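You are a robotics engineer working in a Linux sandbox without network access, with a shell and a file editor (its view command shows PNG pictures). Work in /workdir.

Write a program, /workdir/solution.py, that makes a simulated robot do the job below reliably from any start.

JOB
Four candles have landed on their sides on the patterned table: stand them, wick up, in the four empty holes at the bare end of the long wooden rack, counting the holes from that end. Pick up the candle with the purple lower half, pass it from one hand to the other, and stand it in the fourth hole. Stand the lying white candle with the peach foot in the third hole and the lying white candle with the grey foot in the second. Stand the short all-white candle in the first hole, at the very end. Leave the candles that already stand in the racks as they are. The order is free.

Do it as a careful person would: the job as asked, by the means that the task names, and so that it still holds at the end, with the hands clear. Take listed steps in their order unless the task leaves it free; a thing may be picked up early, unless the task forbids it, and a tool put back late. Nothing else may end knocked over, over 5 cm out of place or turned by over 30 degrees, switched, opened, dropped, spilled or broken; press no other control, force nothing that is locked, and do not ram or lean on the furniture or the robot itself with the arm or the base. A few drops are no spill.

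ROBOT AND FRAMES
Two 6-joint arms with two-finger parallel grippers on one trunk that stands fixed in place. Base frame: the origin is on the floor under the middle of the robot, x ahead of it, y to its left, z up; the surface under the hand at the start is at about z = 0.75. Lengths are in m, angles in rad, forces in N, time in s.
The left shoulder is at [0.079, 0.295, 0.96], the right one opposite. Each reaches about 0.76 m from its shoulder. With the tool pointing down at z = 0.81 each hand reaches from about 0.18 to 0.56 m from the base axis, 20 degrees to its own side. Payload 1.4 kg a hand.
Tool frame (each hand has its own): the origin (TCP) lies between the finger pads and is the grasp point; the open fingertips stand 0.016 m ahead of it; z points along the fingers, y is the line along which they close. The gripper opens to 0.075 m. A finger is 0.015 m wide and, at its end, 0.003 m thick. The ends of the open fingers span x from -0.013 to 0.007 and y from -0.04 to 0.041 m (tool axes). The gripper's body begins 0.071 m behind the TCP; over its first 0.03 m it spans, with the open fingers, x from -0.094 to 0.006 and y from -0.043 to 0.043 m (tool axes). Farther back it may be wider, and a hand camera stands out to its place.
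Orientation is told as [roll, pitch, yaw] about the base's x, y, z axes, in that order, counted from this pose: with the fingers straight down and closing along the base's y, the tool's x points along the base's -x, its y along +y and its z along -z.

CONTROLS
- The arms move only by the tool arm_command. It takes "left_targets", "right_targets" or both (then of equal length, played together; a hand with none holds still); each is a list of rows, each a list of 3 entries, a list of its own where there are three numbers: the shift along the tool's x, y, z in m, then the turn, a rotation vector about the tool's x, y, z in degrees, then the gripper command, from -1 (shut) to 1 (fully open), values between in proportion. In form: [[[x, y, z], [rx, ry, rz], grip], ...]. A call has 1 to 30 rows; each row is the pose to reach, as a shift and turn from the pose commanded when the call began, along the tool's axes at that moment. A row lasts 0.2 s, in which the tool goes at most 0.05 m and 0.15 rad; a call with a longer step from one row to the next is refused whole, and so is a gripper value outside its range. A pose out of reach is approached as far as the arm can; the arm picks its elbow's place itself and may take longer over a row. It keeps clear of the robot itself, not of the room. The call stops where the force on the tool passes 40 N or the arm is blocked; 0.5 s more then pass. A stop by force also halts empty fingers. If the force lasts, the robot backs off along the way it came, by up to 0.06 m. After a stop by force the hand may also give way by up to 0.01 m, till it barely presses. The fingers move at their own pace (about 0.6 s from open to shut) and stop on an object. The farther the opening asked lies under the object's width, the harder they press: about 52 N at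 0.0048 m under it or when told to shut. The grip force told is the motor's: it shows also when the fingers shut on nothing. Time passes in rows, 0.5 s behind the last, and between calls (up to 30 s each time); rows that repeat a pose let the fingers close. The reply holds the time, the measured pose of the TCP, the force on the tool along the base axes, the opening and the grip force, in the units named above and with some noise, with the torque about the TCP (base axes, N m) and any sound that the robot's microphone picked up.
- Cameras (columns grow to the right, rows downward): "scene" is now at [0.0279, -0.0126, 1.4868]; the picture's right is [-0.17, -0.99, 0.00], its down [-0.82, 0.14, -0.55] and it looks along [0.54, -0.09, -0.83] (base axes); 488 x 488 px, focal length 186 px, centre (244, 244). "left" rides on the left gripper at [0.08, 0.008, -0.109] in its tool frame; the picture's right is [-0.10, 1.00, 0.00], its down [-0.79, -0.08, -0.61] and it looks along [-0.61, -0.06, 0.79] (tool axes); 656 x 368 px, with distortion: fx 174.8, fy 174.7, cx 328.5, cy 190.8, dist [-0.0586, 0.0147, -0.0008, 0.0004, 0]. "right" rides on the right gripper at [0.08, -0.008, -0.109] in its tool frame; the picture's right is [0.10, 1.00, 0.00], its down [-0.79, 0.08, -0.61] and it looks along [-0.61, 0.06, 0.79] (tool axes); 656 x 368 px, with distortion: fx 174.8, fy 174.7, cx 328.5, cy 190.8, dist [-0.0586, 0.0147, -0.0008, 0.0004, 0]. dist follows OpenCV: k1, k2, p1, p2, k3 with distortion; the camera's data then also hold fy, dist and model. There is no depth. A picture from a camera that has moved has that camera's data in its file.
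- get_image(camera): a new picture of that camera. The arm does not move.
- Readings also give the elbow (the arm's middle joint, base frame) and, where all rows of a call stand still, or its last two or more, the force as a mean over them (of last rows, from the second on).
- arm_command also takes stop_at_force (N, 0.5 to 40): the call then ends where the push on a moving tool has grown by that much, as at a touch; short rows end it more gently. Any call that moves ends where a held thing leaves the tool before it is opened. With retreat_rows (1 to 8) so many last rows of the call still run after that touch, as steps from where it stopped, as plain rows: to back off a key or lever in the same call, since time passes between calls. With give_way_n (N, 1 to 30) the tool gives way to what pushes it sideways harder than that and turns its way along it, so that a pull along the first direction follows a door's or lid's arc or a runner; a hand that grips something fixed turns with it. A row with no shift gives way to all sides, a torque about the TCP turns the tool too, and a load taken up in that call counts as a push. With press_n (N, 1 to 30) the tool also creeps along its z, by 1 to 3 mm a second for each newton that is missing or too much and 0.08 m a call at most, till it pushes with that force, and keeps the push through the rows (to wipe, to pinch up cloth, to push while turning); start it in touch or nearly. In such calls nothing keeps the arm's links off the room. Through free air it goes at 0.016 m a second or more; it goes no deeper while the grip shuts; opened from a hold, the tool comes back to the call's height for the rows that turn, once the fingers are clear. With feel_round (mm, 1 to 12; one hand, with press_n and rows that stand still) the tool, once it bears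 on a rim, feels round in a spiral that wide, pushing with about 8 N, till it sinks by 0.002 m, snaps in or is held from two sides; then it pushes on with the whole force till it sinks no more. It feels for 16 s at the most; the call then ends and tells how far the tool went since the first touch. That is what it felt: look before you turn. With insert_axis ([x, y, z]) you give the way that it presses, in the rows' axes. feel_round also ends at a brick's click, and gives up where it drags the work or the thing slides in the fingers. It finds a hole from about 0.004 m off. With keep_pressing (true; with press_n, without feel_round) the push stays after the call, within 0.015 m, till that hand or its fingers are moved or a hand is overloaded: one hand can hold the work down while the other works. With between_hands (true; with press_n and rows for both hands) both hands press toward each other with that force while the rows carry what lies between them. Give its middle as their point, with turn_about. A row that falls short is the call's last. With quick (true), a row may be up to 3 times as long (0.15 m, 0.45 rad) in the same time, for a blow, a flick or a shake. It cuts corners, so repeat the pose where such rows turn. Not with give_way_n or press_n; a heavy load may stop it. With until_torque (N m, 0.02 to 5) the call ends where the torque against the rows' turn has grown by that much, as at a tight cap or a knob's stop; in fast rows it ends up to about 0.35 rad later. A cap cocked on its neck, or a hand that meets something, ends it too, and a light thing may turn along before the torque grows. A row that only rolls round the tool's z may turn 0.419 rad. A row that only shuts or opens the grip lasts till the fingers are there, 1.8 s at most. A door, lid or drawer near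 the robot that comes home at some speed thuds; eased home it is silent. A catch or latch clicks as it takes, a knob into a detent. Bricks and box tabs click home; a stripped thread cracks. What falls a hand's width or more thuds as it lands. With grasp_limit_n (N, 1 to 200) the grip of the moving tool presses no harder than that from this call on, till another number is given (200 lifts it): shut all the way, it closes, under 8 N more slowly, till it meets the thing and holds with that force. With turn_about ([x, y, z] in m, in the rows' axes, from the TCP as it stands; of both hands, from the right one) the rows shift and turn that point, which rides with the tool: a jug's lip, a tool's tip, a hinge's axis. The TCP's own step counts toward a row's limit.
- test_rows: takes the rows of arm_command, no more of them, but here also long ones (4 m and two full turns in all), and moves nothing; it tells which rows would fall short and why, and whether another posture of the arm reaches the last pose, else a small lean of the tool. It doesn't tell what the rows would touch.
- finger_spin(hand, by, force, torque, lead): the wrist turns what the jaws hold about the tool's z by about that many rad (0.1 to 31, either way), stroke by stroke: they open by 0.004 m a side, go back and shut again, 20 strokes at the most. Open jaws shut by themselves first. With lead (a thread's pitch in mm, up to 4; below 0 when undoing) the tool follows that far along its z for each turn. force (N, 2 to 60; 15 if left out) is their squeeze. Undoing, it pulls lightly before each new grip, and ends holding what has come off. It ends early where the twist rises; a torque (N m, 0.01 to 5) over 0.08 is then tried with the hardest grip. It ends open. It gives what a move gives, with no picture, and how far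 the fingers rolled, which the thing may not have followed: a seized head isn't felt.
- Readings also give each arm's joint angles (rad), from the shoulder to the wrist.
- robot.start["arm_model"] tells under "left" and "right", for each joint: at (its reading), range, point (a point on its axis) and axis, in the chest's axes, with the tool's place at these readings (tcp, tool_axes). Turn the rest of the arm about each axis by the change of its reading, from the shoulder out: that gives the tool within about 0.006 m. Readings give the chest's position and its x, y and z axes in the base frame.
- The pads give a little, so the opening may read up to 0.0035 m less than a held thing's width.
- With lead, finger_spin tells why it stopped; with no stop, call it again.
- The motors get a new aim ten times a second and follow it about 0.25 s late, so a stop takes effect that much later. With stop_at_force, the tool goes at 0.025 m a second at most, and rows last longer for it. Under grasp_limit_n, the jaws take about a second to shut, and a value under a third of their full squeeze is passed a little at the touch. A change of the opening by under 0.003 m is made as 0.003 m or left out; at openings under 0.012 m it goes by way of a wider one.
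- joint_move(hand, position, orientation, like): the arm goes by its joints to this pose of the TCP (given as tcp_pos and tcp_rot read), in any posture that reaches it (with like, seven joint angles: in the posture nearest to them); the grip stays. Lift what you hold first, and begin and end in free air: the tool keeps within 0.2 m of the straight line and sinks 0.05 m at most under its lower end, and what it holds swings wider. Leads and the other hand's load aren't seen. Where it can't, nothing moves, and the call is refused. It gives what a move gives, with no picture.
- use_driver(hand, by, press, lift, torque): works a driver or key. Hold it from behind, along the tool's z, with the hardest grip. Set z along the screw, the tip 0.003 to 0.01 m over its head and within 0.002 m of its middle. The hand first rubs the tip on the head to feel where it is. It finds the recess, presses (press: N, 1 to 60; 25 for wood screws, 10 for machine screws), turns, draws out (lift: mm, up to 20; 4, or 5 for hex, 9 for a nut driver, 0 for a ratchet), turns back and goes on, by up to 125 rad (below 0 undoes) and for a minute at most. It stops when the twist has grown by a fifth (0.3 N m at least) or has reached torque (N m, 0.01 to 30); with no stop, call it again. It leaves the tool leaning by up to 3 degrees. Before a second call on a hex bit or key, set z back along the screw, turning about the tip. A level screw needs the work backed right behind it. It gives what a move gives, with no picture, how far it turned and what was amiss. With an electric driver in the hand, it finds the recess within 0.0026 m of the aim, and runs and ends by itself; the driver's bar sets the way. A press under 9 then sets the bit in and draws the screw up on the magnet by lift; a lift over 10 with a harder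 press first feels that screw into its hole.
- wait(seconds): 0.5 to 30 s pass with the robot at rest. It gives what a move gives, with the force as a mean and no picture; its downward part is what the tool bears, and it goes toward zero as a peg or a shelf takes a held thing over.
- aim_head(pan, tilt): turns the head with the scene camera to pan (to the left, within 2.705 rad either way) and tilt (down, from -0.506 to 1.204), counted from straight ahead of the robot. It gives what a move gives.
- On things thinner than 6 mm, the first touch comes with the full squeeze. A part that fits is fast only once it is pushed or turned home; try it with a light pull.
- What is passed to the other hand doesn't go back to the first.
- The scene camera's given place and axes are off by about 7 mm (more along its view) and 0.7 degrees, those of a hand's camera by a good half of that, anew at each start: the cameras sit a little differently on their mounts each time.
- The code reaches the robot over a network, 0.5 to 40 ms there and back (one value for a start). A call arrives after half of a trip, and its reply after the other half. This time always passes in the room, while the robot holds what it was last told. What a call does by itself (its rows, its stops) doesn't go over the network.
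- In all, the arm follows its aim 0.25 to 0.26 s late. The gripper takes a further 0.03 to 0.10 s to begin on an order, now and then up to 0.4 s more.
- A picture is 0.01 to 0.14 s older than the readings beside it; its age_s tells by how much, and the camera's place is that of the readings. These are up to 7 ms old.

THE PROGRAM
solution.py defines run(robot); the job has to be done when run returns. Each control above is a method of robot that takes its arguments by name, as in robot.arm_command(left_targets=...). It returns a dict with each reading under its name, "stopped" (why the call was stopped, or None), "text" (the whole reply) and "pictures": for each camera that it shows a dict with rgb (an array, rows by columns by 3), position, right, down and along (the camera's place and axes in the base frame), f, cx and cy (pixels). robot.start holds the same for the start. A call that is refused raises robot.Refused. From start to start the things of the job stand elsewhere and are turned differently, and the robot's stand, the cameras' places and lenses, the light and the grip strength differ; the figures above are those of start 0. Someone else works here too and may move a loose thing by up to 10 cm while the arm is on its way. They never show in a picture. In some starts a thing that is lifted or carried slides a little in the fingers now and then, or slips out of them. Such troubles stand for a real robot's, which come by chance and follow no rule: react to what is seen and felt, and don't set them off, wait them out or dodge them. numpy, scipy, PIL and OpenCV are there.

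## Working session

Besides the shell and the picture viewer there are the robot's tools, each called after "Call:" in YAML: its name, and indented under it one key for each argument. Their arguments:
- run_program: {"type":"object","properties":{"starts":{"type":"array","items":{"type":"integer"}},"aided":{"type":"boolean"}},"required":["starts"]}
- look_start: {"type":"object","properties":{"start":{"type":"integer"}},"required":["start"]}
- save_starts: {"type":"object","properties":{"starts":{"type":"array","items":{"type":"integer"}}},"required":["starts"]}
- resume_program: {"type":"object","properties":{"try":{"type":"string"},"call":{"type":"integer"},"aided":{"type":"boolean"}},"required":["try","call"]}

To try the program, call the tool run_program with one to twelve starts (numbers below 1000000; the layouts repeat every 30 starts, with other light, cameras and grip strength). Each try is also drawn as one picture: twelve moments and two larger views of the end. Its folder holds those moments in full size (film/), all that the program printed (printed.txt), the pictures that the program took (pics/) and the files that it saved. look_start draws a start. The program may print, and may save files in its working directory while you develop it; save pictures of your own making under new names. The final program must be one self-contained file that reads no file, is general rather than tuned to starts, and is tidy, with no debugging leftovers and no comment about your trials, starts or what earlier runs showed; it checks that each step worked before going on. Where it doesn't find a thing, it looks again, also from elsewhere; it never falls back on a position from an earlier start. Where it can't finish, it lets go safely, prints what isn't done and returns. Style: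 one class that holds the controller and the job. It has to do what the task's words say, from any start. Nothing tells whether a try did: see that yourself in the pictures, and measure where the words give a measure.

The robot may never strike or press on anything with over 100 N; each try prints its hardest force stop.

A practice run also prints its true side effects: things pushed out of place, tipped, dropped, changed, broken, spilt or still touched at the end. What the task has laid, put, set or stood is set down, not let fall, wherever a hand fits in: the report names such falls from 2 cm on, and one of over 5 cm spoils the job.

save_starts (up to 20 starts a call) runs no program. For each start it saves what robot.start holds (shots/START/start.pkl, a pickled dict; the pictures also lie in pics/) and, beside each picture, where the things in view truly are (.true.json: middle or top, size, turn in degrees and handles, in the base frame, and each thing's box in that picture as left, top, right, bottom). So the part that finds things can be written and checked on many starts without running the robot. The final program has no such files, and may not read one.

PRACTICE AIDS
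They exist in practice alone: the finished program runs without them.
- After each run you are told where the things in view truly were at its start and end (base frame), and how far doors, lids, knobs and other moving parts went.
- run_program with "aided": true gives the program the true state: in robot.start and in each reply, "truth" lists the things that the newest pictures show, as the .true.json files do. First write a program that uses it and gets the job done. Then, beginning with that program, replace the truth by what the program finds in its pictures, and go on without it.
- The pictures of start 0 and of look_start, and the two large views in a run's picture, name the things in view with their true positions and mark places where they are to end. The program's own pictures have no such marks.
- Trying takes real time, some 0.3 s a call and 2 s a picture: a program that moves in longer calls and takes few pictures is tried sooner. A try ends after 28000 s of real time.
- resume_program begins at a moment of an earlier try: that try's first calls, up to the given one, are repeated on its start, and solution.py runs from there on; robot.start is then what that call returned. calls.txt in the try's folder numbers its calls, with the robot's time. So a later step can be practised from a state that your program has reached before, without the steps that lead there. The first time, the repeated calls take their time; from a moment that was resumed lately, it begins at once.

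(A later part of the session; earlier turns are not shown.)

View /workdir/v/a.png

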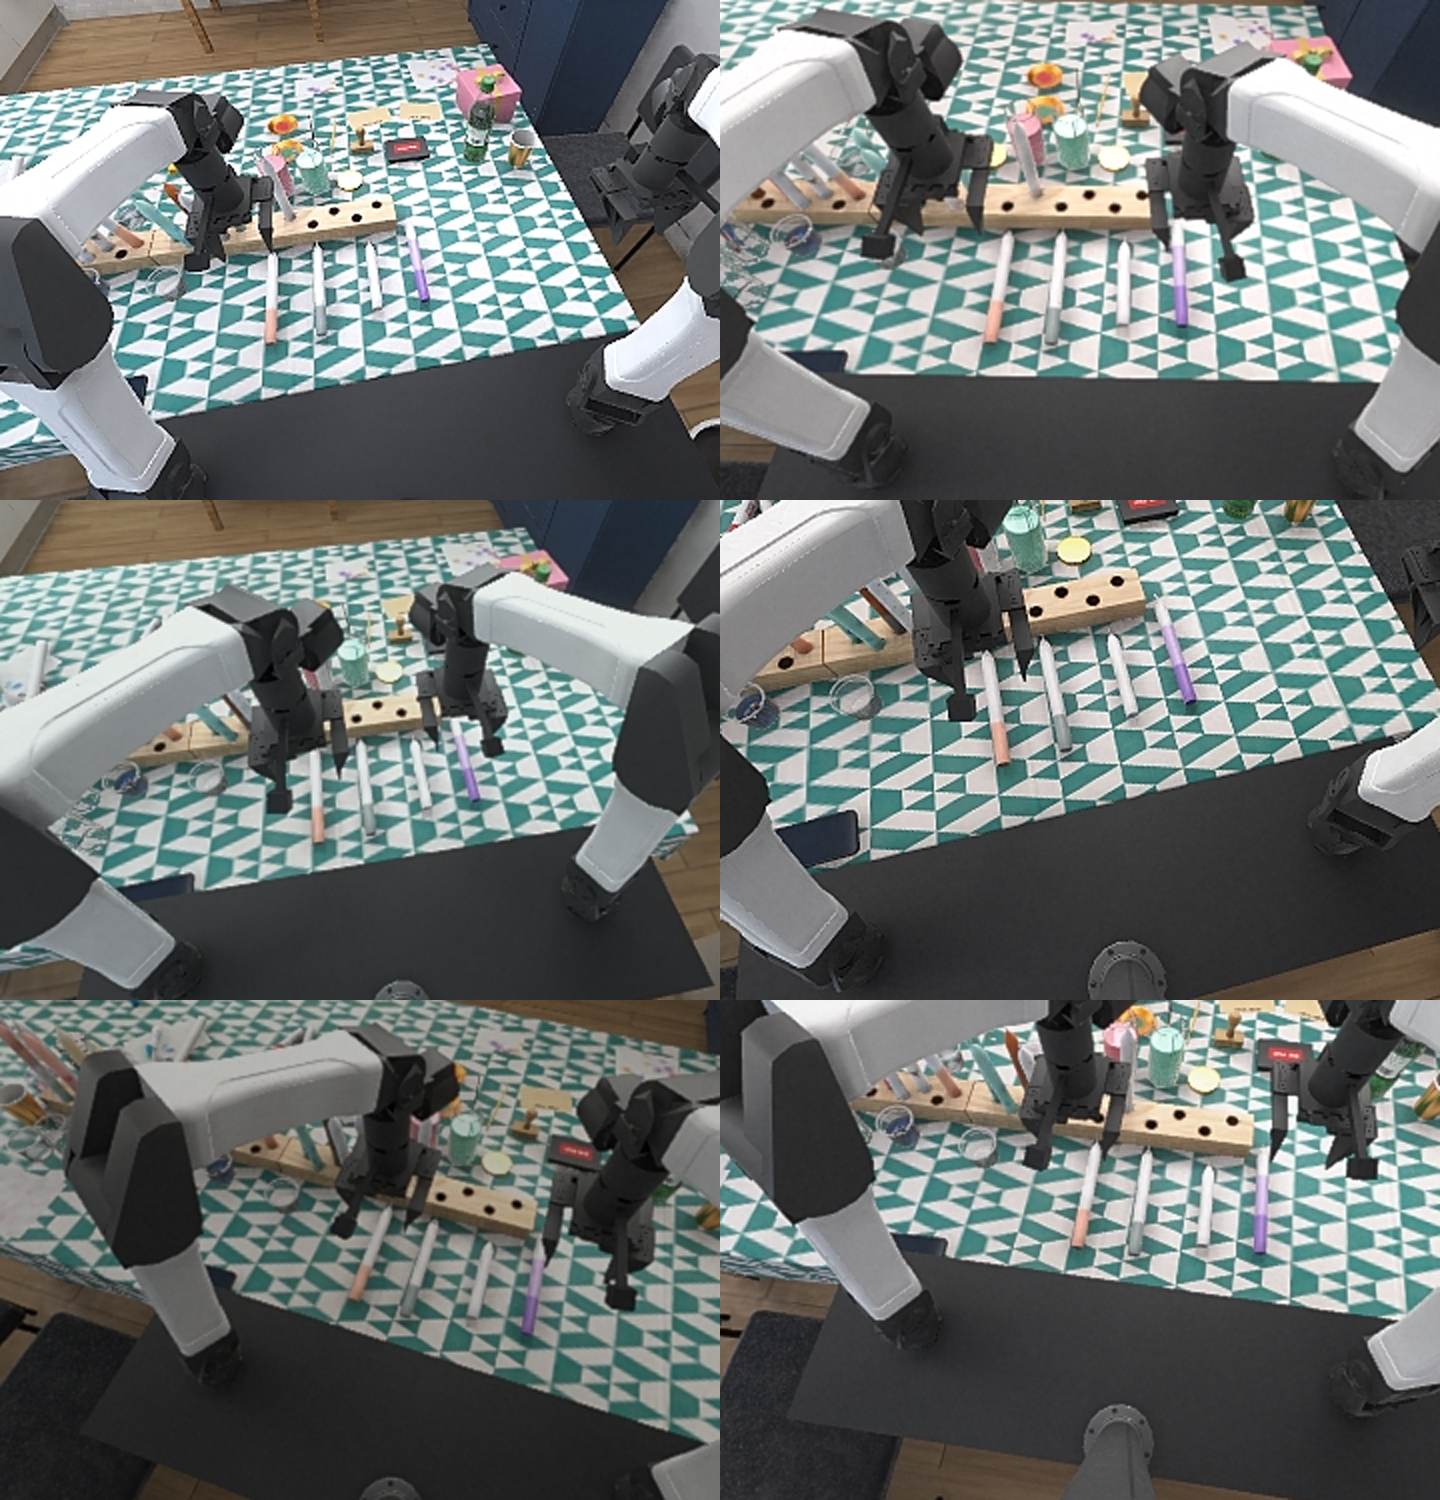

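View /workdir/v/b.png

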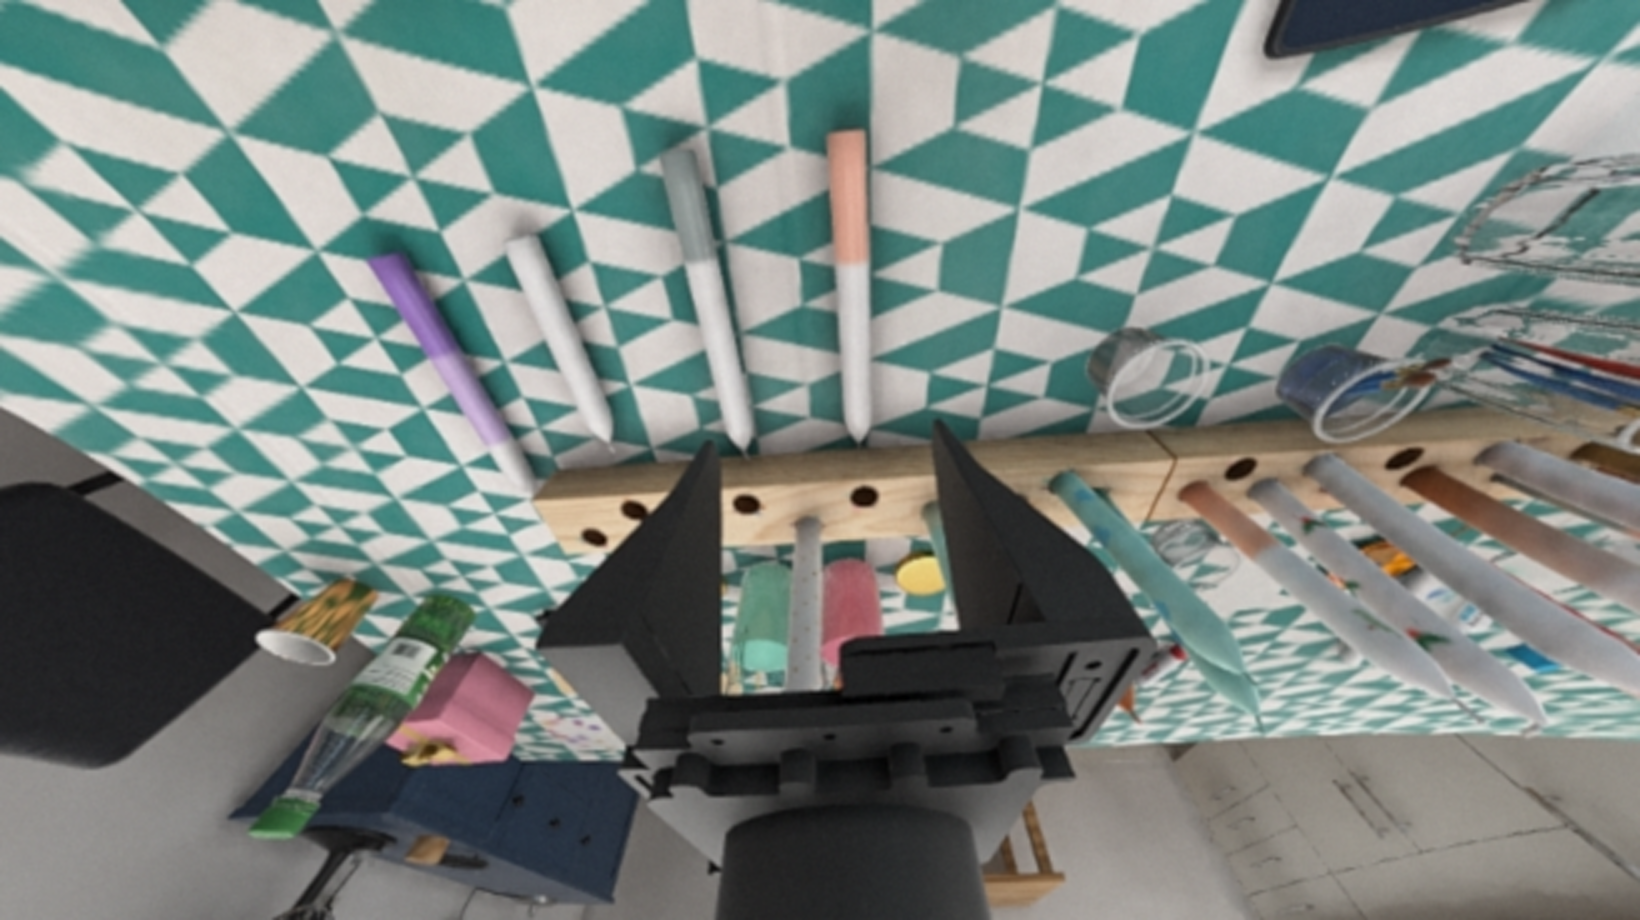

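```bash
cd /workdir; cat > dev/summ.py <<'E'
import json,glob,sys,pickle
import numpy as np
for s in range(30):
    try: d=pickle.load(open(f'shots/{s}/start.pkl','rb'))
    except: continue
    T={}
    for c in ['scene','left','right']:
        for t in json.load(open(f'shots/{s}/pics/000_{c}.true.json'))['things']: T[t['name']]=t
    r=np.array(T['end drying rack']['centre'])
    print(s,r,T['end drying rack']['yaw'],[ (np.round(np.array(T[n]['centre'])-r,3)[:2].tolist(),T[n]['yaw']) for n in ['lilac dipped candle','short candle','grey dipped candle','peach dipped candle']],d['left_tcp_pos'],d['right_tcp_pos'],d['pictures']['scene']['position'])
E
python3 dev/summ.py
python3 -c "
import cv2,numpy as np
ims=[cv2.imread(f'shots/{s}/pics/000_{c}.png') for s in [4,5,7,9] for c in ['right','left']]
cv2.imwrite('v/a.png',np.vstack([np.hstack(ims[i*2:i*2+2]) for i in range(4)]))
"
```

```text
0 [0.548 0.2   0.773] 90.0 [([-0.115, -0.3], 90.0), ([-0.141, -0.2], 90.0), ([-0.149, -0.083], 90.0), ([-0.149, 0.017], 90.0)] [0.3759, 0.1977, 0.9635] [0.2806, -0.441, 0.9858] [ 0.0279 -0.0126  1.4868]
1 [0.498 0.2   0.773] 90.0 [([-0.115, -0.3], 90.0), ([-0.141, -0.2], 90.0), ([-0.149, -0.082], 90.0), ([-0.15, 0.018], 90.0)] [0.3194, 0.2304, 0.9912] [0.3181, -0.1021, 0.9635] [0.0261 0.0016 1.4838]
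2 [0.498 0.1   0.773] 90.0 [([-0.115, -0.3], 90.0), ([-0.141, -0.2], 90.0), ([-0.149, -0.083], 90.0), ([-0.149, 0.017], 90.0)] [0.2621, 0.0792, 0.9976] [0.2993, -0.1469, 0.9633] [ 0.0262 -0.013   1.4851]
3 [0.548 0.1   0.773] 90.0 [([-0.115, -0.3], 90.0), ([-0.141, -0.2], 90.0), ([-0.149, -0.083], 90.0), ([-0.149, 0.017], 90.0)] [0.3235, 0.0869, 0.963] [0.2462, -0.4862, 0.9623] [ 0.0123 -0.0147  1.4735]
4 [0.498 0.15  0.773] 90.0 [([-0.115, -0.3], 90.0), ([-0.141, -0.2], 90.0), ([-0.149, -0.083], 90.0), ([-0.149, 0.017], 90.0)] [0.3087, 0.1305, 0.9635] [0.2998, -0.1467, 0.9906] [0.0208 0.0199 1.4815]
5 [0.498 0.1   0.773] 90.0 [([-0.115, -0.3], 90.0), ([-0.141, -0.2], 90.0), ([-0.149, -0.083], 90.0), ([-0.149, 0.017], 90.0)] [0.3131, 0.1124, 0.9641] [0.3425, -0.1947, 0.9633] [0.0124 0.0079 1.4726]
6 [0.498 0.15  0.773] 90.0 [([-0.115, -0.3], 90.0), ([-0.141, -0.2], 90.0), ([-0.149, -0.082], 90.0), ([-0.15, 0.018], 90.0)] [0.3124, 0.1121, 0.986] [0.3129, -0.1195, 0.9637] [0.0286 0.0105 1.4873]
7 [0.498 0.15  0.773] 90.0 [([-0.115, -0.3], 90.0), ([-0.141, -0.2], 90.0), ([-0.149, -0.083], 90.0), ([-0.149, 0.017], 90.0)] [0.3487, 0.1891, 0.9639] [0.3511, -0.1798, 0.9632] [0.0179 0.0066 1.4767]
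8 [0.498 0.15  0.773] 90.0 [([-0.115, -0.3], 90.0), ([-0.141, -0.2], 90.0), ([-0.149, -0.083], 90.0), ([-0.149, 0.017], 90.0)] [0.312, 0.1222, 0.9634] [0.2964, -0.1519, 1.0269] [0.0122 0.0164 1.4737]
9 [0.498 0.15  0.773] 90.0 [([-0.115, -0.3], 90.0), ([-0.141, -0.2], 90.0), ([-0.149, -0.082], 90.0), ([-0.15, 0.018], 90.0)] [0.3081, 0.1278, 0.9636] [0.3153, -0.1123, 0.9638] [0.0272 0.0092 1.4856]
10 [0.548 0.1   0.773] 90.0 [([-0.115, -0.3], 90.0), ([-0.141, -0.2], 90.0), ([-0.149, -0.083], 90.0), ([-0.149, 0.017], 90.0)] [0.2568, 0.0926, 1.0131] [0.3017, -0.1426, 0.9637] [ 0.0207 -0.0045  1.479 ]
11 [0.498 0.15  0.773] 90.0 [([-0.115, -0.3], 90.0), ([-0.141, -0.2], 90.0), ([-0.149, -0.083], 90.0), ([-0.149, 0.017], 90.0)] [0.3, 0.1456, 1.0005] [0.2614, -0.4608, 0.994] [ 0.0282 -0.0078  1.4866]
12 [0.498 0.1   0.773] 90.0 [([-0.115, -0.3], 90.0), ([-0.141, -0.2], 90.0), ([-0.149, -0.083], 90.0), ([-0.149, 0.017], 90.0)] [0.2656, 0.0618, 0.9886] [0.3039, -0.1395, 0.9635] [0.0159 0.0036 1.4749]
13 [0.498 0.1   0.773] 90.0 [([-0.115, -0.3], 90.0), ([-0.141, -0.2], 90.0), ([-0.149, -0.083], 90.0), ([-0.149, 0.017], 90.0)] [0.3238, 0.087, 0.9634] [0.3224, -0.227, 0.9634] [ 0.0239 -0.0033  1.4817]
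14 [0.498 0.1   0.773] 90.0 [([-0.115, -0.3], 90.0), ([-0.141, -0.2], 90.0), ([-0.149, -0.083], 90.0), ([-0.149, 0.017], 90.0)] [0.2654, 0.0623, 0.9637] [0.2933, -0.1591, 0.9835] [ 0.0222 -0.0061  1.4803]
15 [0.498 0.15  0.773] 90.0 [([-0.115, -0.3], 90.0), ([-0.141, -0.2], 90.0), ([-0.149, -0.082], 90.0), ([-0.15, 0.018], 90.0)] [0.293, 0.1624, 1.0217] [0.3006, -0.1422, 1.0169] [0.0122 0.0088 1.4726]
16 [0.498 0.2   0.773] 90.0 [([-0.115, -0.3], 90.0), ([-0.141, -0.2], 90.0), ([-0.149, -0.082], 90.0), ([-0.15, 0.018], 90.0)] [0.2936, 0.1589, 1.0229] [0.2802, -0.4368, 0.9816] [ 2.6100e-02 -5.0000e-04  1.4839e+00]
17 [0.498 0.2   0.773] 90.0 [([-0.115, -0.3], 90.0), ([-0.141, -0.2], 90.0), ([-0.149, -0.082], 90.0), ([-0.15, 0.018], 90.0)] [0.3688, 0.2215, 0.9631] [0.2797, -0.4358, 0.9606] [0.0092 0.0203 1.4726]
18 [0.498 0.15  0.773] 90.0 [([-0.115, -0.3], 90.0), ([-0.141, -0.2], 90.0), ([-0.149, -0.082], 90.0), ([-0.15, 0.018], 90.0)] [0.2986, 0.1486, 1.004] [0.2617, -0.4598, 0.9879] [ 0.0119 -0.0108  1.4726]
19 [0.498 0.15  0.773] 90.0 [([-0.115, -0.3], 90.0), ([-0.141, -0.2], 90.0), ([-0.149, -0.082], 90.0), ([-0.15, 0.018], 90.0)] [0.3044, 0.1357, 0.9634] [0.3124, -0.1278, 0.9669] [0.012  0.0098 1.4725]
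```

View /workdir/v/a.png

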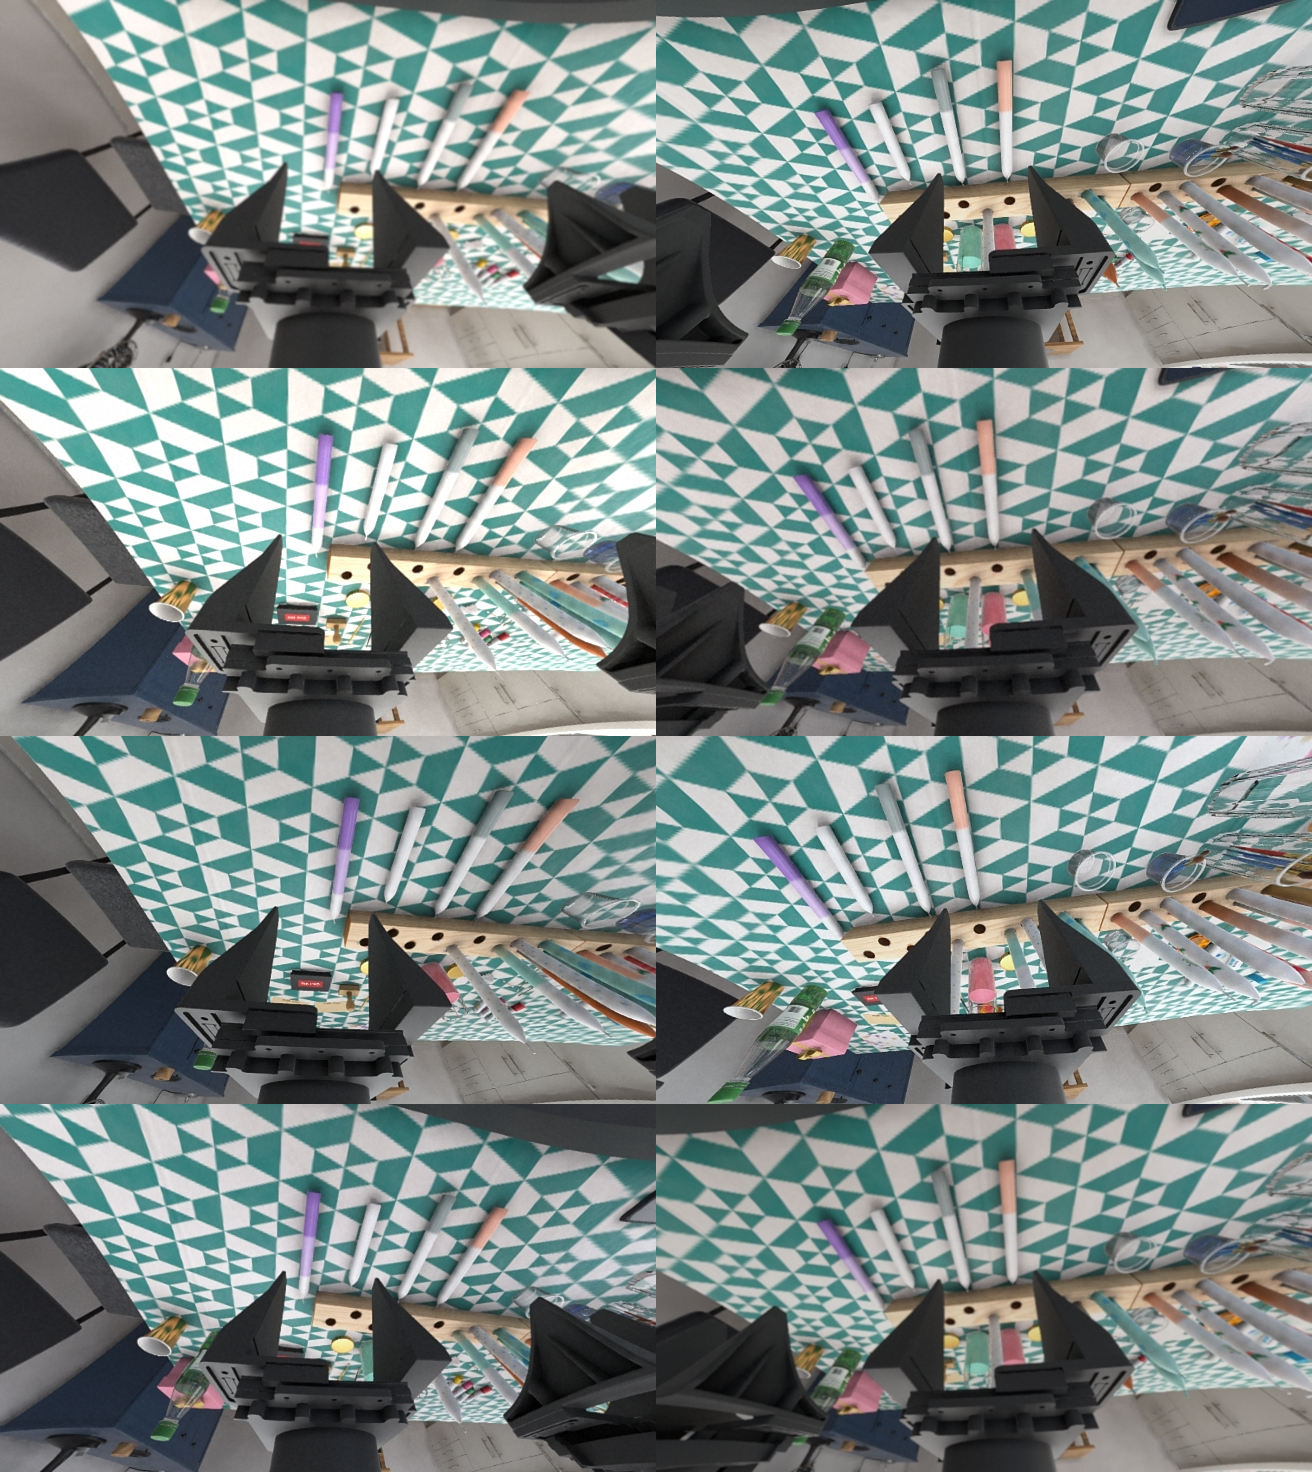

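```bash
cd /workdir; cat > solution.py <<'E'
import numpy as np, os, sys, time, pickle
from scipy.spatial.transform import Rotation as Rot
def run(robot):
    print(os.getcwd(), os.listdir('.'))
    print([a for a in dir(robot) if not a.startswith('_')])
    print(robot.start.keys())
    print(robot.start.get('truth'))
    t=time.time()
    r=robot.arm_command(right_targets=[[[0,0.02*i,0],[0,0,0],1] for i in range(1,6)])
    print(time.time()-t, r.keys(), r['pictures'].keys()); print(r['text'])
    t=time.time()
    r=robot.get_image(camera='right')
    print(time.time()-t, r.keys(), r['pictures'].keys()); print(r['text'])
    r=robot.wait(seconds=1); print(r['text'])
    r=robot.test_rows(right_targets=[[[0,0,0],[0,80,0],1],[[0,0,0],[0,-80,0],1]]); print(r.keys(), r['text'])
    for ax in range(3):
        for sg in [1]*8+[-1]*10:
            d=[0,0,0]; d[ax]=sg*0.002
            r=robot.arm_command(right_targets=[[d,[0,0,0],1]])
            print(ax,sg,r['time_s'],r['right_tcp_pos'],r['right_tcp_rot'],r['right_contact_force'],r['right_joint angles'])
    r=robot.aim_head(pan=0,tilt=1.0); print(r.keys(), r['pictures'].keys(), r['text'])
E
```

```text
(no output)
```

Call:
run_program:
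  starts: [0]
  aided: true

```text
start 0: the program ran to its end; ended at 44 s after 59 calls; force stops 0; side effects: none; picture: runs/002_start0/film.png
truly, at the start (base frame, m): lilac dipped candle middle [0.433, -0.1, 0.761], turned 90.0 degrees; third free rack hole top [0.532, 0.118, 0.773], turned 90.0 degrees; drying block middle [1.692, -1.003, 0.823], turned 11.0 degrees; peach dipped candle middle [0.399, 0.217, 0.761], turned 90.0 degrees; fourth free rack hole top [0.562, 0.068, 0.773], turned 90.0 degrees; grey dipped candle middle [0.399, 0.117, 0.761], turned 90.0 degrees; fifth free rack hole top [0.532, 0.018, 0.773], turned 90.0 degrees; short candle middle [0.407, 0.0, 0.761], turned 90.0 degrees; last free rack hole top [0.562, -0.032, 0.773], turned 90.0 degrees; gold dot candle middle [0.562, 0.168, 0.886], turned -150.0 degrees; dotted candle middle [0.525, 0.317, 0.875], turned 159.0 degrees; mint dipped candle middle [0.549, 0.281, 0.875], turned 161.0 degrees; copper painted candle middle [0.547, 0.347, 0.876], turned 160.0 degrees; end drying rack middle [0.548, 0.2, 0.773], turned 90.0 degrees; cloud pattern candle middle [0.522, 0.389, 0.875], turned 157.0 degrees; spotted candle middle [0.548, 0.414, 0.878], turned 159.0 degrees
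truly, at the end (base frame, m): lilac dipped candle middle [0.433, -0.1, 0.761], turned 90.0 degrees; third free rack hole top [0.532, 0.118, 0.773], turned 90.0 degrees; drying block middle [1.692, -1.003, 0.823], turned 11.0 degrees; peach dipped candle middle [0.399, 0.217, 0.761], turned 90.0 degrees; fourth free rack hole top [0.562, 0.068, 0.773], turned 90.0 degrees; grey dipped candle middle [0.399, 0.117, 0.761], turned 90.0 degrees; fifth free rack hole top [0.532, 0.018, 0.773], turned 90.0 degrees; short candle middle [0.407, 0.0, 0.761], turned 90.0 degrees; last free rack hole top [0.562, -0.032, 0.773], turned 90.0 degrees; gold dot candle middle [0.562, 0.168, 0.886], turned -150.0 degrees; dotted candle middle [0.525, 0.317, 0.875], turned 159.0 degrees; mint dipped candle middle [0.549, 0.281, 0.875], turned 161.0 degrees; copper painted candle middle [0.547, 0.347, 0.876], turned 160.0 degrees; end drying rack middle [0.548, 0.2, 0.773], turned 90.0 degrees; cloud pattern candle middle [0.522, 0.389, 0.875], turned 157.0 degrees; spotted candle middle [0.548, 0.414, 0.878], turned 159.0 degrees
 [-0.002, -0.002, -0.005] [0.6, 1.1, 2.3] [-0.166, 0.0, 0.0, 1.859, 1.279, 1.571, -0.161]
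2 -1 36.5 [0.2846, -0.3446, 0.9711] [0.0, -0.002, -0.005] [0.0, 0.0, -0.3] [-0.166, 0.0, 0.0, 1.859, 1.279, 1.571, -0.161]
2 -1 37.3 [0.2837, -0.3445, 0.9717] [0.0, 0.004, -0.005] [-1.3, 0.6, -1.3] [-0.166, 0.0, 0.0, 1.859, 1.285, 1.571, -0.161]
2 -1 38.0 [0.2843, -0.3446, 0.9742] [0.0, 0.002, -0.005] [1.9, 0.6, -0.6] [-0.166, 0.0, 0.0, 1.848, 1.293, 1.571, -0.161]
2 -1 38.8 [0.2834, -0.3443, 0.975] [0.0, 0.005, -0.005] [-1.4, 0.9, -1.8] [-0.166, 0.0, 0.0, 1.847, 1.299, 1.571, -0.161]
2 -1 39.5 [0.2838, -0.3439, 0.9775] [0.0, 0.004, -0.003] [-1.8, -0.7, -3.1] [-0.162, 0.0, 0.0, 1.836, 1.309, 1.571, -0.159]
2 -1 40.2 [0.2836, -0.3446, 0.9793] [0.0, 0.005, -0.005] [-0.3, 0.2, -1.6] [-0.166, 0.0, 0.0, 1.829, 1.316, 1.571, -0.161]
2 -1 41.0 [0.2834, -0.3446, 0.9812] [0.0, 0.005, -0.005] [-1.7, -0.7, -1.5] [-0.166, 0.0, 0.0, 1.822, 1.323, 1.571, -0.161]
2 -1 41.7 [0.2848, -0.3449, 0.9835] [0.0, 0.0, -0.005] [-1.9, 1.9, -1.6] [-0.166, 0.0, 0.0, 1.812, 1.33, 1.571, -0.161]
2 -1 42.5 [0.284, -0.3442, 0.9854] [0.0, 0.004, -0.003] [-1.8, 0.3, -1.3] [-0.164, 0.0, 0.0, 1.805, 1.34, 1.571, -0.159]
2 -1 43.2 [0.2839, -0.3445, 0.9875] [0.0, 0.004, -0.005] [-1.7, 0.3, -1.8] [-0.166, 0.0, 0.0, 1.796, 1.347, 1.571, -0.161]
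dict_keys(['stopped', 'text', 'time_s', 'left_tcp_pos', 'left_tcp_rot', 'left_contact_force', 'left_ft_torque', 'left_grip_width', 'left_finger_force', 'left_joint angles', 'left_elbow', 'right_tcp_pos', 'right_tcp_rot', 'right_contact_force', 'right_ft_torque', 'right_grip_width', 'right_finger_force', 'right_joint angles', 'right_elbow', 'chest position', 'chest axes', 'head pan, tilt', 'truth', 'pictures']) dict_keys([]) time_s: 44.4
left_tcp_pos: [0.376, 0.1978, 0.9635]
left_tcp_rot: [-0.007, 0.0, -0.001]
left_contact_force: [0.1, -0.5, 0.2]
left_ft_torque: [-0.02, -0.01, 0.03]
left_grip_width: 0.0751
left_finger_force: 0.0
left_joint angles: [0.274, 0.394, 0.0, 1.415, 1.33, 1.564, 0.272]
left_elbow: [0.1769, 0.2671, 1.2041]
right_tcp_pos: [0.2839, -0.3446, 0.9875]
right_tcp_rot: [0.0, 0.004, -0.005]
right_contact_force: [-1.5, 1.2, -1.4]
right_ft_torque: [0.04, -0.05, -0.02]
right_grip_width: 0.0751
right_finger_force: 0.0
right_joint angles: [-0.166, 0.0, 0.0, 1.796, 1.347, 1.571, -0.161]
right_elbow: [0.0801, -0.3029, 1.2241]
chest position: [-0.0001, -0.0001, 0.96]
chest axes: [[1.0, 0.0, 0.0], [0.0, 1.0, 0.0], [0.0, 0.0, 1.0]]
head pan, tilt: [0.002, 1.002]
```

```bash
cd /workdir; ls -R runs | head -50; cut -c1-600 runs/002_start0/printed.txt | head -150; head runs/002_start0/calls.txt
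```

```text
runs:
002_start0

runs/002_start0:
calls.txt
film
film.png
pics
printed.txt
solution.py

runs/002_start0/film:
00_0s.png
01_5s.png
02_11s.png
03_11s.png
04_16s.png
05_21s.png
06_26s.png
07_31s.png
08_37s.png
09_37s.png
10_42s.png
11_44s.png

runs/002_start0/pics:
000_left.json
000_left.png
000_right.json
000_right.png
000_scene.json
000_scene.png
002_right.json
002_right.png
/workdir/runs/002_start0 ['.link', 'solution.py', 'printed.txt', 'pics']
['Refused', 'start']
dict_keys(['stopped', 'text', 'time_s', 'left_tcp_pos', 'left_tcp_rot', 'left_contact_force', 'left_ft_torque', 'left_grip_width', 'left_finger_force', 'left_joint angles', 'left_elbow', 'right_tcp_pos', 'right_tcp_rot', 'right_contact_force', 'right_ft_torque', 'right_grip_width', 'right_finger_force', 'right_joint angles', 'right_elbow', 'chest position', 'chest axes', 'head pan, tilt', 'truth', 'pictures', 'arm_model'])
[{'name': 'lilac dipped candle', 'centre': [0.433, -0.1, 0.761], 'size': [0.022, 0.022, 0.227], 'yaw': 90.0, 'tilt': 90, 'foot_top_z': [0.75, 0.772]}, {'name': 'third free rack hole', 'top': [0.532, 0.118, 0.773], 'size': [0.024, 0.024], 'yaw': 90.0}, {'name': 'drying block', 'centre': [1.692, -1.003, 0.823], 'size': [0.08, 0.08, 0.047], 'yaw': 11.0, 'tilt': 0, 'foot_top_z': [0.8, 0.847]}, {'name': 'peach dipped candle', 'centre': [0.399, 0.217, 0.761], 'size': [0.022, 0.022, 0.225], 'yaw': 90.0, 'tilt': 90, 'foot_top_z': [0.748, 0.774]}, {'name': 'fourth free rack hole', 'top': [0.562, 0.068,
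0.9886653423309326 dict_keys(['stopped', 'text', 'time_s', 'left_tcp_pos', 'left_tcp_rot', 'left_contact_force', 'left_ft_torque', 'left_grip_width', 'left_finger_force', 'left_joint angles', 'left_elbow', 'right_tcp_pos', 'right_tcp_rot', 'right_contact_force', 'right_ft_torque', 'right_grip_width', 'right_finger_force', 'right_joint angles', 'right_elbow', "right joints allow a turn about the tool's z of", 'chest position', 'chest axes', 'head pan, tilt', 'truth', 'pictures']) dict_keys([])
time_s: 1.6
left_tcp_pos: [0.3759, 0.1979, 0.9635]
left_tcp_rot: [-0.007, 0.0, 0.0]
left_contact_force: [-0.4, 0.9, -0.1]
left_ft_torque: [0.05, 0.02, 0.02]
left_grip_width: 0.0751
left_finger_force: 0.1
left_joint angles: [0.274, 0.394, 0.0, 1.415, 1.33, 1.564, 0.272]
left_elbow: [0.1769, 0.2671, 1.2041]
right_tcp_pos: [0.2825, -0.341, 0.9855]
right_tcp_rot: [0.0, 0.005, 0.0]
right_contact_force: [3.5, -1.2, 1.6]
right_ft_torque: [0.06, 0.04, 0.04]
right_grip_width: 0.0751
right_finger_force: 0.1
right_joint angles: [-0.152, -0.005, 0.0, 1.81, 1.342, 1.571, -0.152]
right_elbow: [0.079, -0.303, 1.224]
right joints allow a turn about the tool's z of: [2.269, -1.92]
chest position: [-0.0001, -0.0001, 0.96]
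chest axes: [[1.0, 0.0, 0.0], [0.0, 1.0, 0.0], [0.0, 0.0, 1.0]]
head pan, tilt: [-0.169, 0.988]
0.7695138454437256 dict_keys(['stopped', 'text', 'taken', 'truth', 'pictures']) dict_keys(['right'])
taken
time_s: 3.1
left_tcp_pos: [0.376, 0.1979, 0.9635]
left_tcp_rot: [-0.007, 0.0, 0.0]
left_contact_force: [0.5, 0.3, 0.7]
left_mean force: [0.12, 0.08, -0.18]
left_ft_torque: [0.0, 0.01, 0.02]
left_grip_width: 0.0751
left_finger_force: 0.1
left_joint angles: [0.274, 0.394, 0.0, 1.415, 1.33, 1.564, 0.272]
left_elbow: [0.1769, 0.2671, 1.2041]
right_tcp_pos: [0.2824, -0.3409, 0.9855]
right_tcp_rot: [0.0, 0.005, 0.0]
right_contact_force: [2.2, -0.7, 0.3]
right_mean force: [2.9, -0.86, 1.4]
right_ft_torque: [0.04, -0.04, 0.06]
right_grip_width: 0.0751
right_finger_force: 0.1
right_joint angles: [-0.152, -0.005, 0.0, 1.81, 1.342, 1.571, -0.152]
right_elbow: [0.079, -0.303, 1.224]
chest position: [-0.0001, -0.0001, 0.96]
chest axes: [[1.0, 0.0, 0.0], [0.0, 1.0, 0.0], [0.0, 0.0, 1.0]]
head pan, tilt: [-0.169, 0.988]
dict_keys(['stopped', 'text', 'right hand would fall short', 'truth', 'pictures']) right hand would fall short: row 1, 2 (row 1: joint 4 at its end (1 is at the shoulder); short by 0.002 m and 1.134 rad; another posture of the arm reaches the last pose)
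0 1 3.9 [0.2817, -0.3407, 0.986] [0.0, 0.004, 0.0] [2.4, 0.0, 0.8] [-0.152, -0.01, 0.0, 1.812, 1.342, 1.571, -0.152]
0 1 4.6 [0.2793, -0.3406, 0.9858] [0.0, 0.004, 0.0] [2.8, -0.4, 0.7] [-0.152, -0.019, 0.0, 1.82, 1.344, 1.571, -0.152]
0 1 5.4 [0.2764, -0.3406, 0.9858] [0.0, 0.004, -0.002] [2.5, 0.6, 2.2] [-0.155, -0.03, 0.0, 1.833, 1.342, 1.571, -0.154]
0 1 6.1 [0.2748, -0.3401, 0.9853] [0.0, 0.005, -0.002] [4.9, -0.4, 1.5] [-0.154, -0.035, 0.0, 1.84, 1.342, 1.571, -0.154]
0 1 6.9 [0.2725, -0.3404, 0.9854] [0.0, 0.005, -0.004] [3.9, -0.3, 2.2] [-0.157, -0.044, 0.0, 1.848, 1.342, 1.571, -0.154]
0 1 7.6 [0.2714, -0.341, 0.9858] [0.0, 0.003, -0.004] [3.5, 0.4, 1.8] [-0.159, -0.049, 0.0, 1.852, 1.342, 1.571, -0.155]
0 1 8.3 [0.2683, -0.3411, 0.9859] [0.0, 0.002, -0.005] [3.2, 0.5, 1.5] [-0.162, -0.061, 0.0, 1.862, 1.342, 1.571, -0.157]
0 1 9.1 [0.2665, -0.341, 0.9857] [0.0, 0.002, -0.005] [2.7, -0.1, 1.1] [-0.162, -0.068, 0.0, 1.869, 1.342, 1.571, -0.157]
0 -1 9.8 [0.2667, -0.3409, 0.9856] [0.0, 0.002, -0.005] [-0.9, 0.5, 0.3] [-0.162, -0.066, 0.0, 1.869, 1.342, 1.571, -0.157]
0 -1 10.6 [0.2668, -0.3405, 0.9855] [0.0, 0.002, -0.003] [-2.4, 0.7, -0.1] [-0.161, -0.066, 0.0, 1.869, 1.342, 1.571, -0.157]
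0 -1 11.3 [0.2678, -0.341, 0.9851] [0.0, 0.005, -0.005] [-3.0, 1.2, -1.6] [-0.162, -0.061, 0.0, 1.866, 1.342, 1.571, -0.157]
0 -1 12.1 [0.2704, -0.3408, 0.9858] [0.0, 0.003, -0.002] [-2.6, 0.5, -1.0] [-0.159, -0.052, 0.0, 1.855, 1.342, 1.571, -0.155]
0 -1 12.8 [0.2723, -0.3408, 0.9853] [0.0, 0.005, -0.002] [-2.2, -0.3, -1.8] [-0.159, -0.044, 0.0, 1.848, 1.342, 1.571, -0.155]
0 -1 13.5 [0.2745, -0.3406, 0.9848] [0.0, 0.003, -0.002] [-3.9, -0.2, -1.9] [-0.157, -0.037, 0.0, 1.843, 1.339, 1.571, -0.155]
0 -1 14.3 [0.2762, -0.341, 0.985] [0.0, 0.003, -0.002] [-3.1, 0.1, -2.2] [-0.157, -0.03, 0.0, 1.836, 1.339, 1.571, -0.155]
0 -1 15.0 [0.2779, -0.3409, 0.9847] [0.0, 0.005, -0.002] [-3.3, -0.5, -2.5] [-0.155, -0.023, 0.0, 1.831, 1.339, 1.571, -0.154]
0 -1 15.8 [0.2812, -0.3414, 0.9848] [0.0, 0.003, -0.002] [-3.5, 1.1, -1.2] [-0.155, -0.01, 0.0, 1.819, 1.339, 1.571, -0.154]
0 -1 16.5 [0.2822, -0.3412, 0.9843] [0.0, 0.005, -0.002] [-2.9, -0.8, -1.8] [-0.154, -0.007, 0.0, 1.815, 1.339, 1.571, -0.152]
1 1 17.2 [0.283, -0.3398, 0.9851] [0.0, 0.003, 0.0] [-3.5, -0.3, -2.2] [-0.148, -0.007, 0.0, 1.812, 1.339, 1.571, -0.148]
1 1 18.0 [0.2837, -0.3366, 0.9854] [0.0, 0.002, 0.0] [-3.1, -1.3, -1.3] [-0.136, -0.007, 0.0, 1.81, 1.339, 1.571, -0.136]
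1 1 18.7 [0.2838, -0.3351, 0.9853] [0.0, 0.002, 0.0] [-0.8, -1.1, -0.6] [-0.131, -0.007, 0.0, 1.812, 1.339, 1.571, -0.131]
1 1 19.5 [0.2841, -0.3346, 0.9854] [0.0, 0.002, 0.0] [-0.4, -1.6, -0.2] [-0.127, -0.007, 0.0, 1.812, 1.339, 1.571, -0.127]
1 1 20.2 [0.2842, -0.3329, 0.9854] [0.0, 0.0, 0.0] [-0.2, -1.1, -0.1] [-0.122, -0.007, 0.0, 1.812, 1.339, 1.571, -0.122]
1 1 21.0 [0.2845, -0.3312, 0.9852] [0.0, 0.0, 0.0] [2.9, -1.6, 2.6] [-0.115, -0.007, 0.0, 1.812, 1.339, 1.571, -0.115]
1 1 21.7 [0.2845, -0.3288, 0.985] [0.0, 0.002, 0.0] [1.1, -1.1, 1.2] [-0.106, -0.007, 0.0, 1.813, 1.337, 1.571, -0.106]
1 1 22.4 [0.2852, -0.3273, 0.9847] [0.0, 0.0, 0.0] [2.2, -0.1, 1.9] [-0.101, -0.007, 0.0, 1.813, 1.335, 1.571, -0.101]
1 -1 23.2 [0.2849, -0.3278, 0.9845] [0.0, 0.0, -0.002] [1.3, -0.6, 1.6] [-0.103, -0.007, 0.0, 1.815, 1.335, 1.571, -0.101]
1 -1 23.9 [0.2846, -0.3286, 0.9846] [0.0, 0.002, -0.004] [1.0, 0.4, 1.2] [-0.106, -0.007, 0.0, 1.815, 1.335, 1.571, -0.103]
1 -1 24.7 [0.2844, -0.3299, 0.9846] [0.0, 0.002, -0.006] [0.3, -0.3, -0.6] [-0.112, -0.007, 0.0, 1.815, 1.335, 1.571, -0.106]
1 -1 25.4 [0.2842, -0.3319, 0.9848] [0.0, 0.002, -0.006] [0.1, 0.0, -0.2] [-0.119, -0.007, 0.0, 1.815, 1.335, 1.571, -0.115]
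1 -1 26.1 [0.2838, -0.3337, 0.9848] [0.0, 0.002, -0.006] [-0.3, 1.2, -0.4] [-0.126, -0.007, 0.0, 1.813, 1.335, 1.571, -0.12]
1 -1 26.9 [0.2837, -0.336, 0.9845] [0.0, 0.0, -0.006] [0.8, 1.4, 0.4] [-0.134, -0.007, 0.0, 1.813, 1.335, 1.571, -0.127]
1 -1 27.6 [0.2835, -0.3379, 0.9847] [0.0, 0.002, -0.006] [1.2, 1.4, 0.3] [-0.141, -0.007, 0.0, 1.813, 1.335, 1.571, -0.136]
1 -1 28.4 [0.2835, -0.3394, 0.9846] [0.0, 0.0, -0.006] [-0.5, 0.2, -1.0] [-0.147, -0.007, 0.0, 1.813, 1.335, 1.571, -0.141]
1 -1 29.1 [0.2832, -0.3411, 0.9845] [0.0, 0.0, -0.006] [-0.5, 1.2, -0.8] [-0.154, -0.007, 0.0, 1.813, 1.335, 1.571, -0.147]
1 -1 29.9 [0.2831, -0.3439, 0.9849] [0.0, 0.0, -0.006] [-2.9, 0.9, -1.6] [-0.164, -0.005, 0.0, 1.812, 1.335, 1.571, -0.159]
2 1 30.6 [0.2836, -0.3443, 0.9845] [0.0, -0.002, -0.005] [-1.7, 1.7, -1.9] [-0.166, -0.005, 0.0, 1.812, 1.333, 1.571, -0.161]
2 1 31.3 [0.2853, -0.3447, 0.9842] [-0.002, -0.009, -0.005] [0.3, -0.4, 2.1] [-0.164, -0.005, 0.0, 1.812, 1.325, 1.571, -0.159]
2 1 32.1 [0.2853, -0.345, 0.9822] [-0.002, -0.007, -0.005] [1.7, -0.1, 2.2] [-0.166, -0.005, 0.0, 1.82, 1.318, 1.571, -0.161]
2 1 32.8 [0.2863, -0.3447, 0.9804] [-0.002, -0.009, -0.005] [0.0, -0.1, 1.7] [-0.166, -0.003, 0.0, 1.826, 1.311, 1.571, -0.161]
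2 1 33.6 [0.286, -0.3446, 0.9783] [-0.002, -0.009, -0.005] [-0.9, 0.5, 1.0] [-0.166, -0.002, 0.0, 1.833, 1.302, 1.571, -0.161]
2 1 34.3 [0.2865, -0.345, 0.9762] [-0.002, -0.009, -0.005] [0.6, 0.1, 0.5] [-0.166, 0.0, 0.0, 1.838, 1.293, 1.571, -0.161]
2 1 35.0 [0.2855, -0.345, 0.9732] [-0.002, -0.005, -0.005] [3.5, -0.1, 2.3] [-0.166, 0.0, 0.0, 1.852, 1.285, 1.571, -0.161]
2 1 35.8 [0.2847, -0.3446, 0.9711] [-0.002, -0.002, -0.005] [0.6, 1.1, 2.3] [-0.166, 0.0, 0.0, 1.859, 1.279, 1.571, -0.161]
2 -1 36.5 [0.2846, -0.3446, 0.9711] [0.0, -0.002, -0.005] [0.0, 0.0, -0.3] [-0.166, 0.0, 0.0, 1.859, 1.279, 1.571, -0.161]
2 -1 37.3 [0.2837, -0.3445, 0.9717] [0.0, 0.004, -0.005] [-1.3, 0.6, -1.3] [-0.166, 0.0, 0.0, 1.859, 1.285, 1.571, -0.161]
2 -1 38.0 [0.2843, -0.3446, 0.9742] [0.0, 0.002, -0.005] [1.9, 0.6, -0.6] [-0.166, 0.0, 0.0, 1.848, 1.293, 1.571, -0.161]
2 -1 38.8 [0.2834, -0.3443, 0.975] [0.0, 0.005, -0.005] [-1.4, 0.9, -1.8] [-0.166, 0.0, 0.0, 1.847, 1.299, 1.571, -0.161]
2 -1 39.5 [0.2838, -0.3439, 0.9775] [0.0, 0.004, -0.003] [-1.8, -0.7, -3.1] [-0.162, 0.0, 0.0, 1.836, 1.309, 1.571, -0.159]
2 -1 40.2 [0.2836, -0.3446, 0.9793] [0.0, 0.005, -0.005] [-0.3, 0.2, -1.6] [-0.166, 0.0, 0.0, 1.829, 1.316, 1.571, -0.161]
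2 -1 41.0 [0.2834, -0.3446, 0.9812] [0.0, 0.005, -0.005] [-1.7, -0.7, -1.5] [-0.166, 0.0, 0.0, 1.822, 1.323, 1.571, -0.161]
2 -1 41.7 [0.2848, -0.3449, 0.9835] [0.0, 0.0, -0.005] [-1.9, 1.9, -1.6] [-0.166, 0.0, 0.0, 1.812, 1.33, 1.571, -0.161]
2 -1 42.5 [0.284, -0.3442, 0.9854] [0.0, 0.004, -0.003] [-1.8, 0.3, -1.3] [-0.164, 0.0, 0.0, 1.805, 1.34, 1.571, -0.159]
2 -1 43.2 [0.2839, -0.3445, 0.9875] [0.0, 0.004, -0.005] [-1.7, 0.3, -1.8] [-0.166, 0.0, 0.0, 1.796, 1.347, 1.571, -0.161]
dict_keys(['stopped', 'text', 'time_s', 'left_tcp_pos', 'left_tcp_rot', 'left_contact_force', 'left_ft_torque', 'left_grip_width', 'left_finger_force', 'left_joint angles', 'left_elbow', 'right_tcp_pos', 'right_tcp_rot', 'right_contact_force', 'right_ft_torque', 'right_grip_width', 'right_finger_force', 'right_joint angles', 'right_elbow', 'chest position', 'chest axes', 'head pan, tilt', 'truth', 'pictures']) dict_keys([]) time_s: 44.4
left_tcp_pos: [0.376, 0.1978, 0.9635]
left_tcp_rot: [-0.007, 0.0, -0.001]
left_contact_force: [0.1, -0.5, 0.2]
left_ft_torque: [-0.02, -0.01, 0.03]
left_grip_width: 0.0751
left_finger_force: 0.0
left_joint angles: [0.274, 0.394, 0.0, 1.415, 1.33, 1.564, 0.272]
left_elbow: [0.1769, 0.2671, 1.2041]
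right_tcp_pos: [0.2839, -0.3446, 0.9875]
right_tcp_rot: [0.0, 0.004, -0.005]
right_contact_force: [-1.5, 1.2, -1.4]
right_ft_torque: [0.04, -0.05, -0.02]
right_grip_width: 0.0751
right_finger_force: 0.0
right_joint angles: [-0.166, 0.0, 0.0, 1.796, 1.347, 1.571, -0.161]
right_elbow: [0.0801, -0.3029, 1.2241]
chest position: [-0.0001, -0.0001, 0.96]
chest axes: [[1.0, 0.0, 0.0], [0.0, 1.0, 0.0], [0.0, 0.0, 1.0]]
head pan, tilt: [0.002, 1.002]
1 1.6 s arm_command
2 1.6 s get_image
3 3.1 s wait
4 3.1 s test_rows
5 3.9 s arm_command
6 4.6 s arm_command
7 5.4 s arm_command
8 6.1 s arm_command
9 6.9 s arm_command
10 7.6 s arm_command
```

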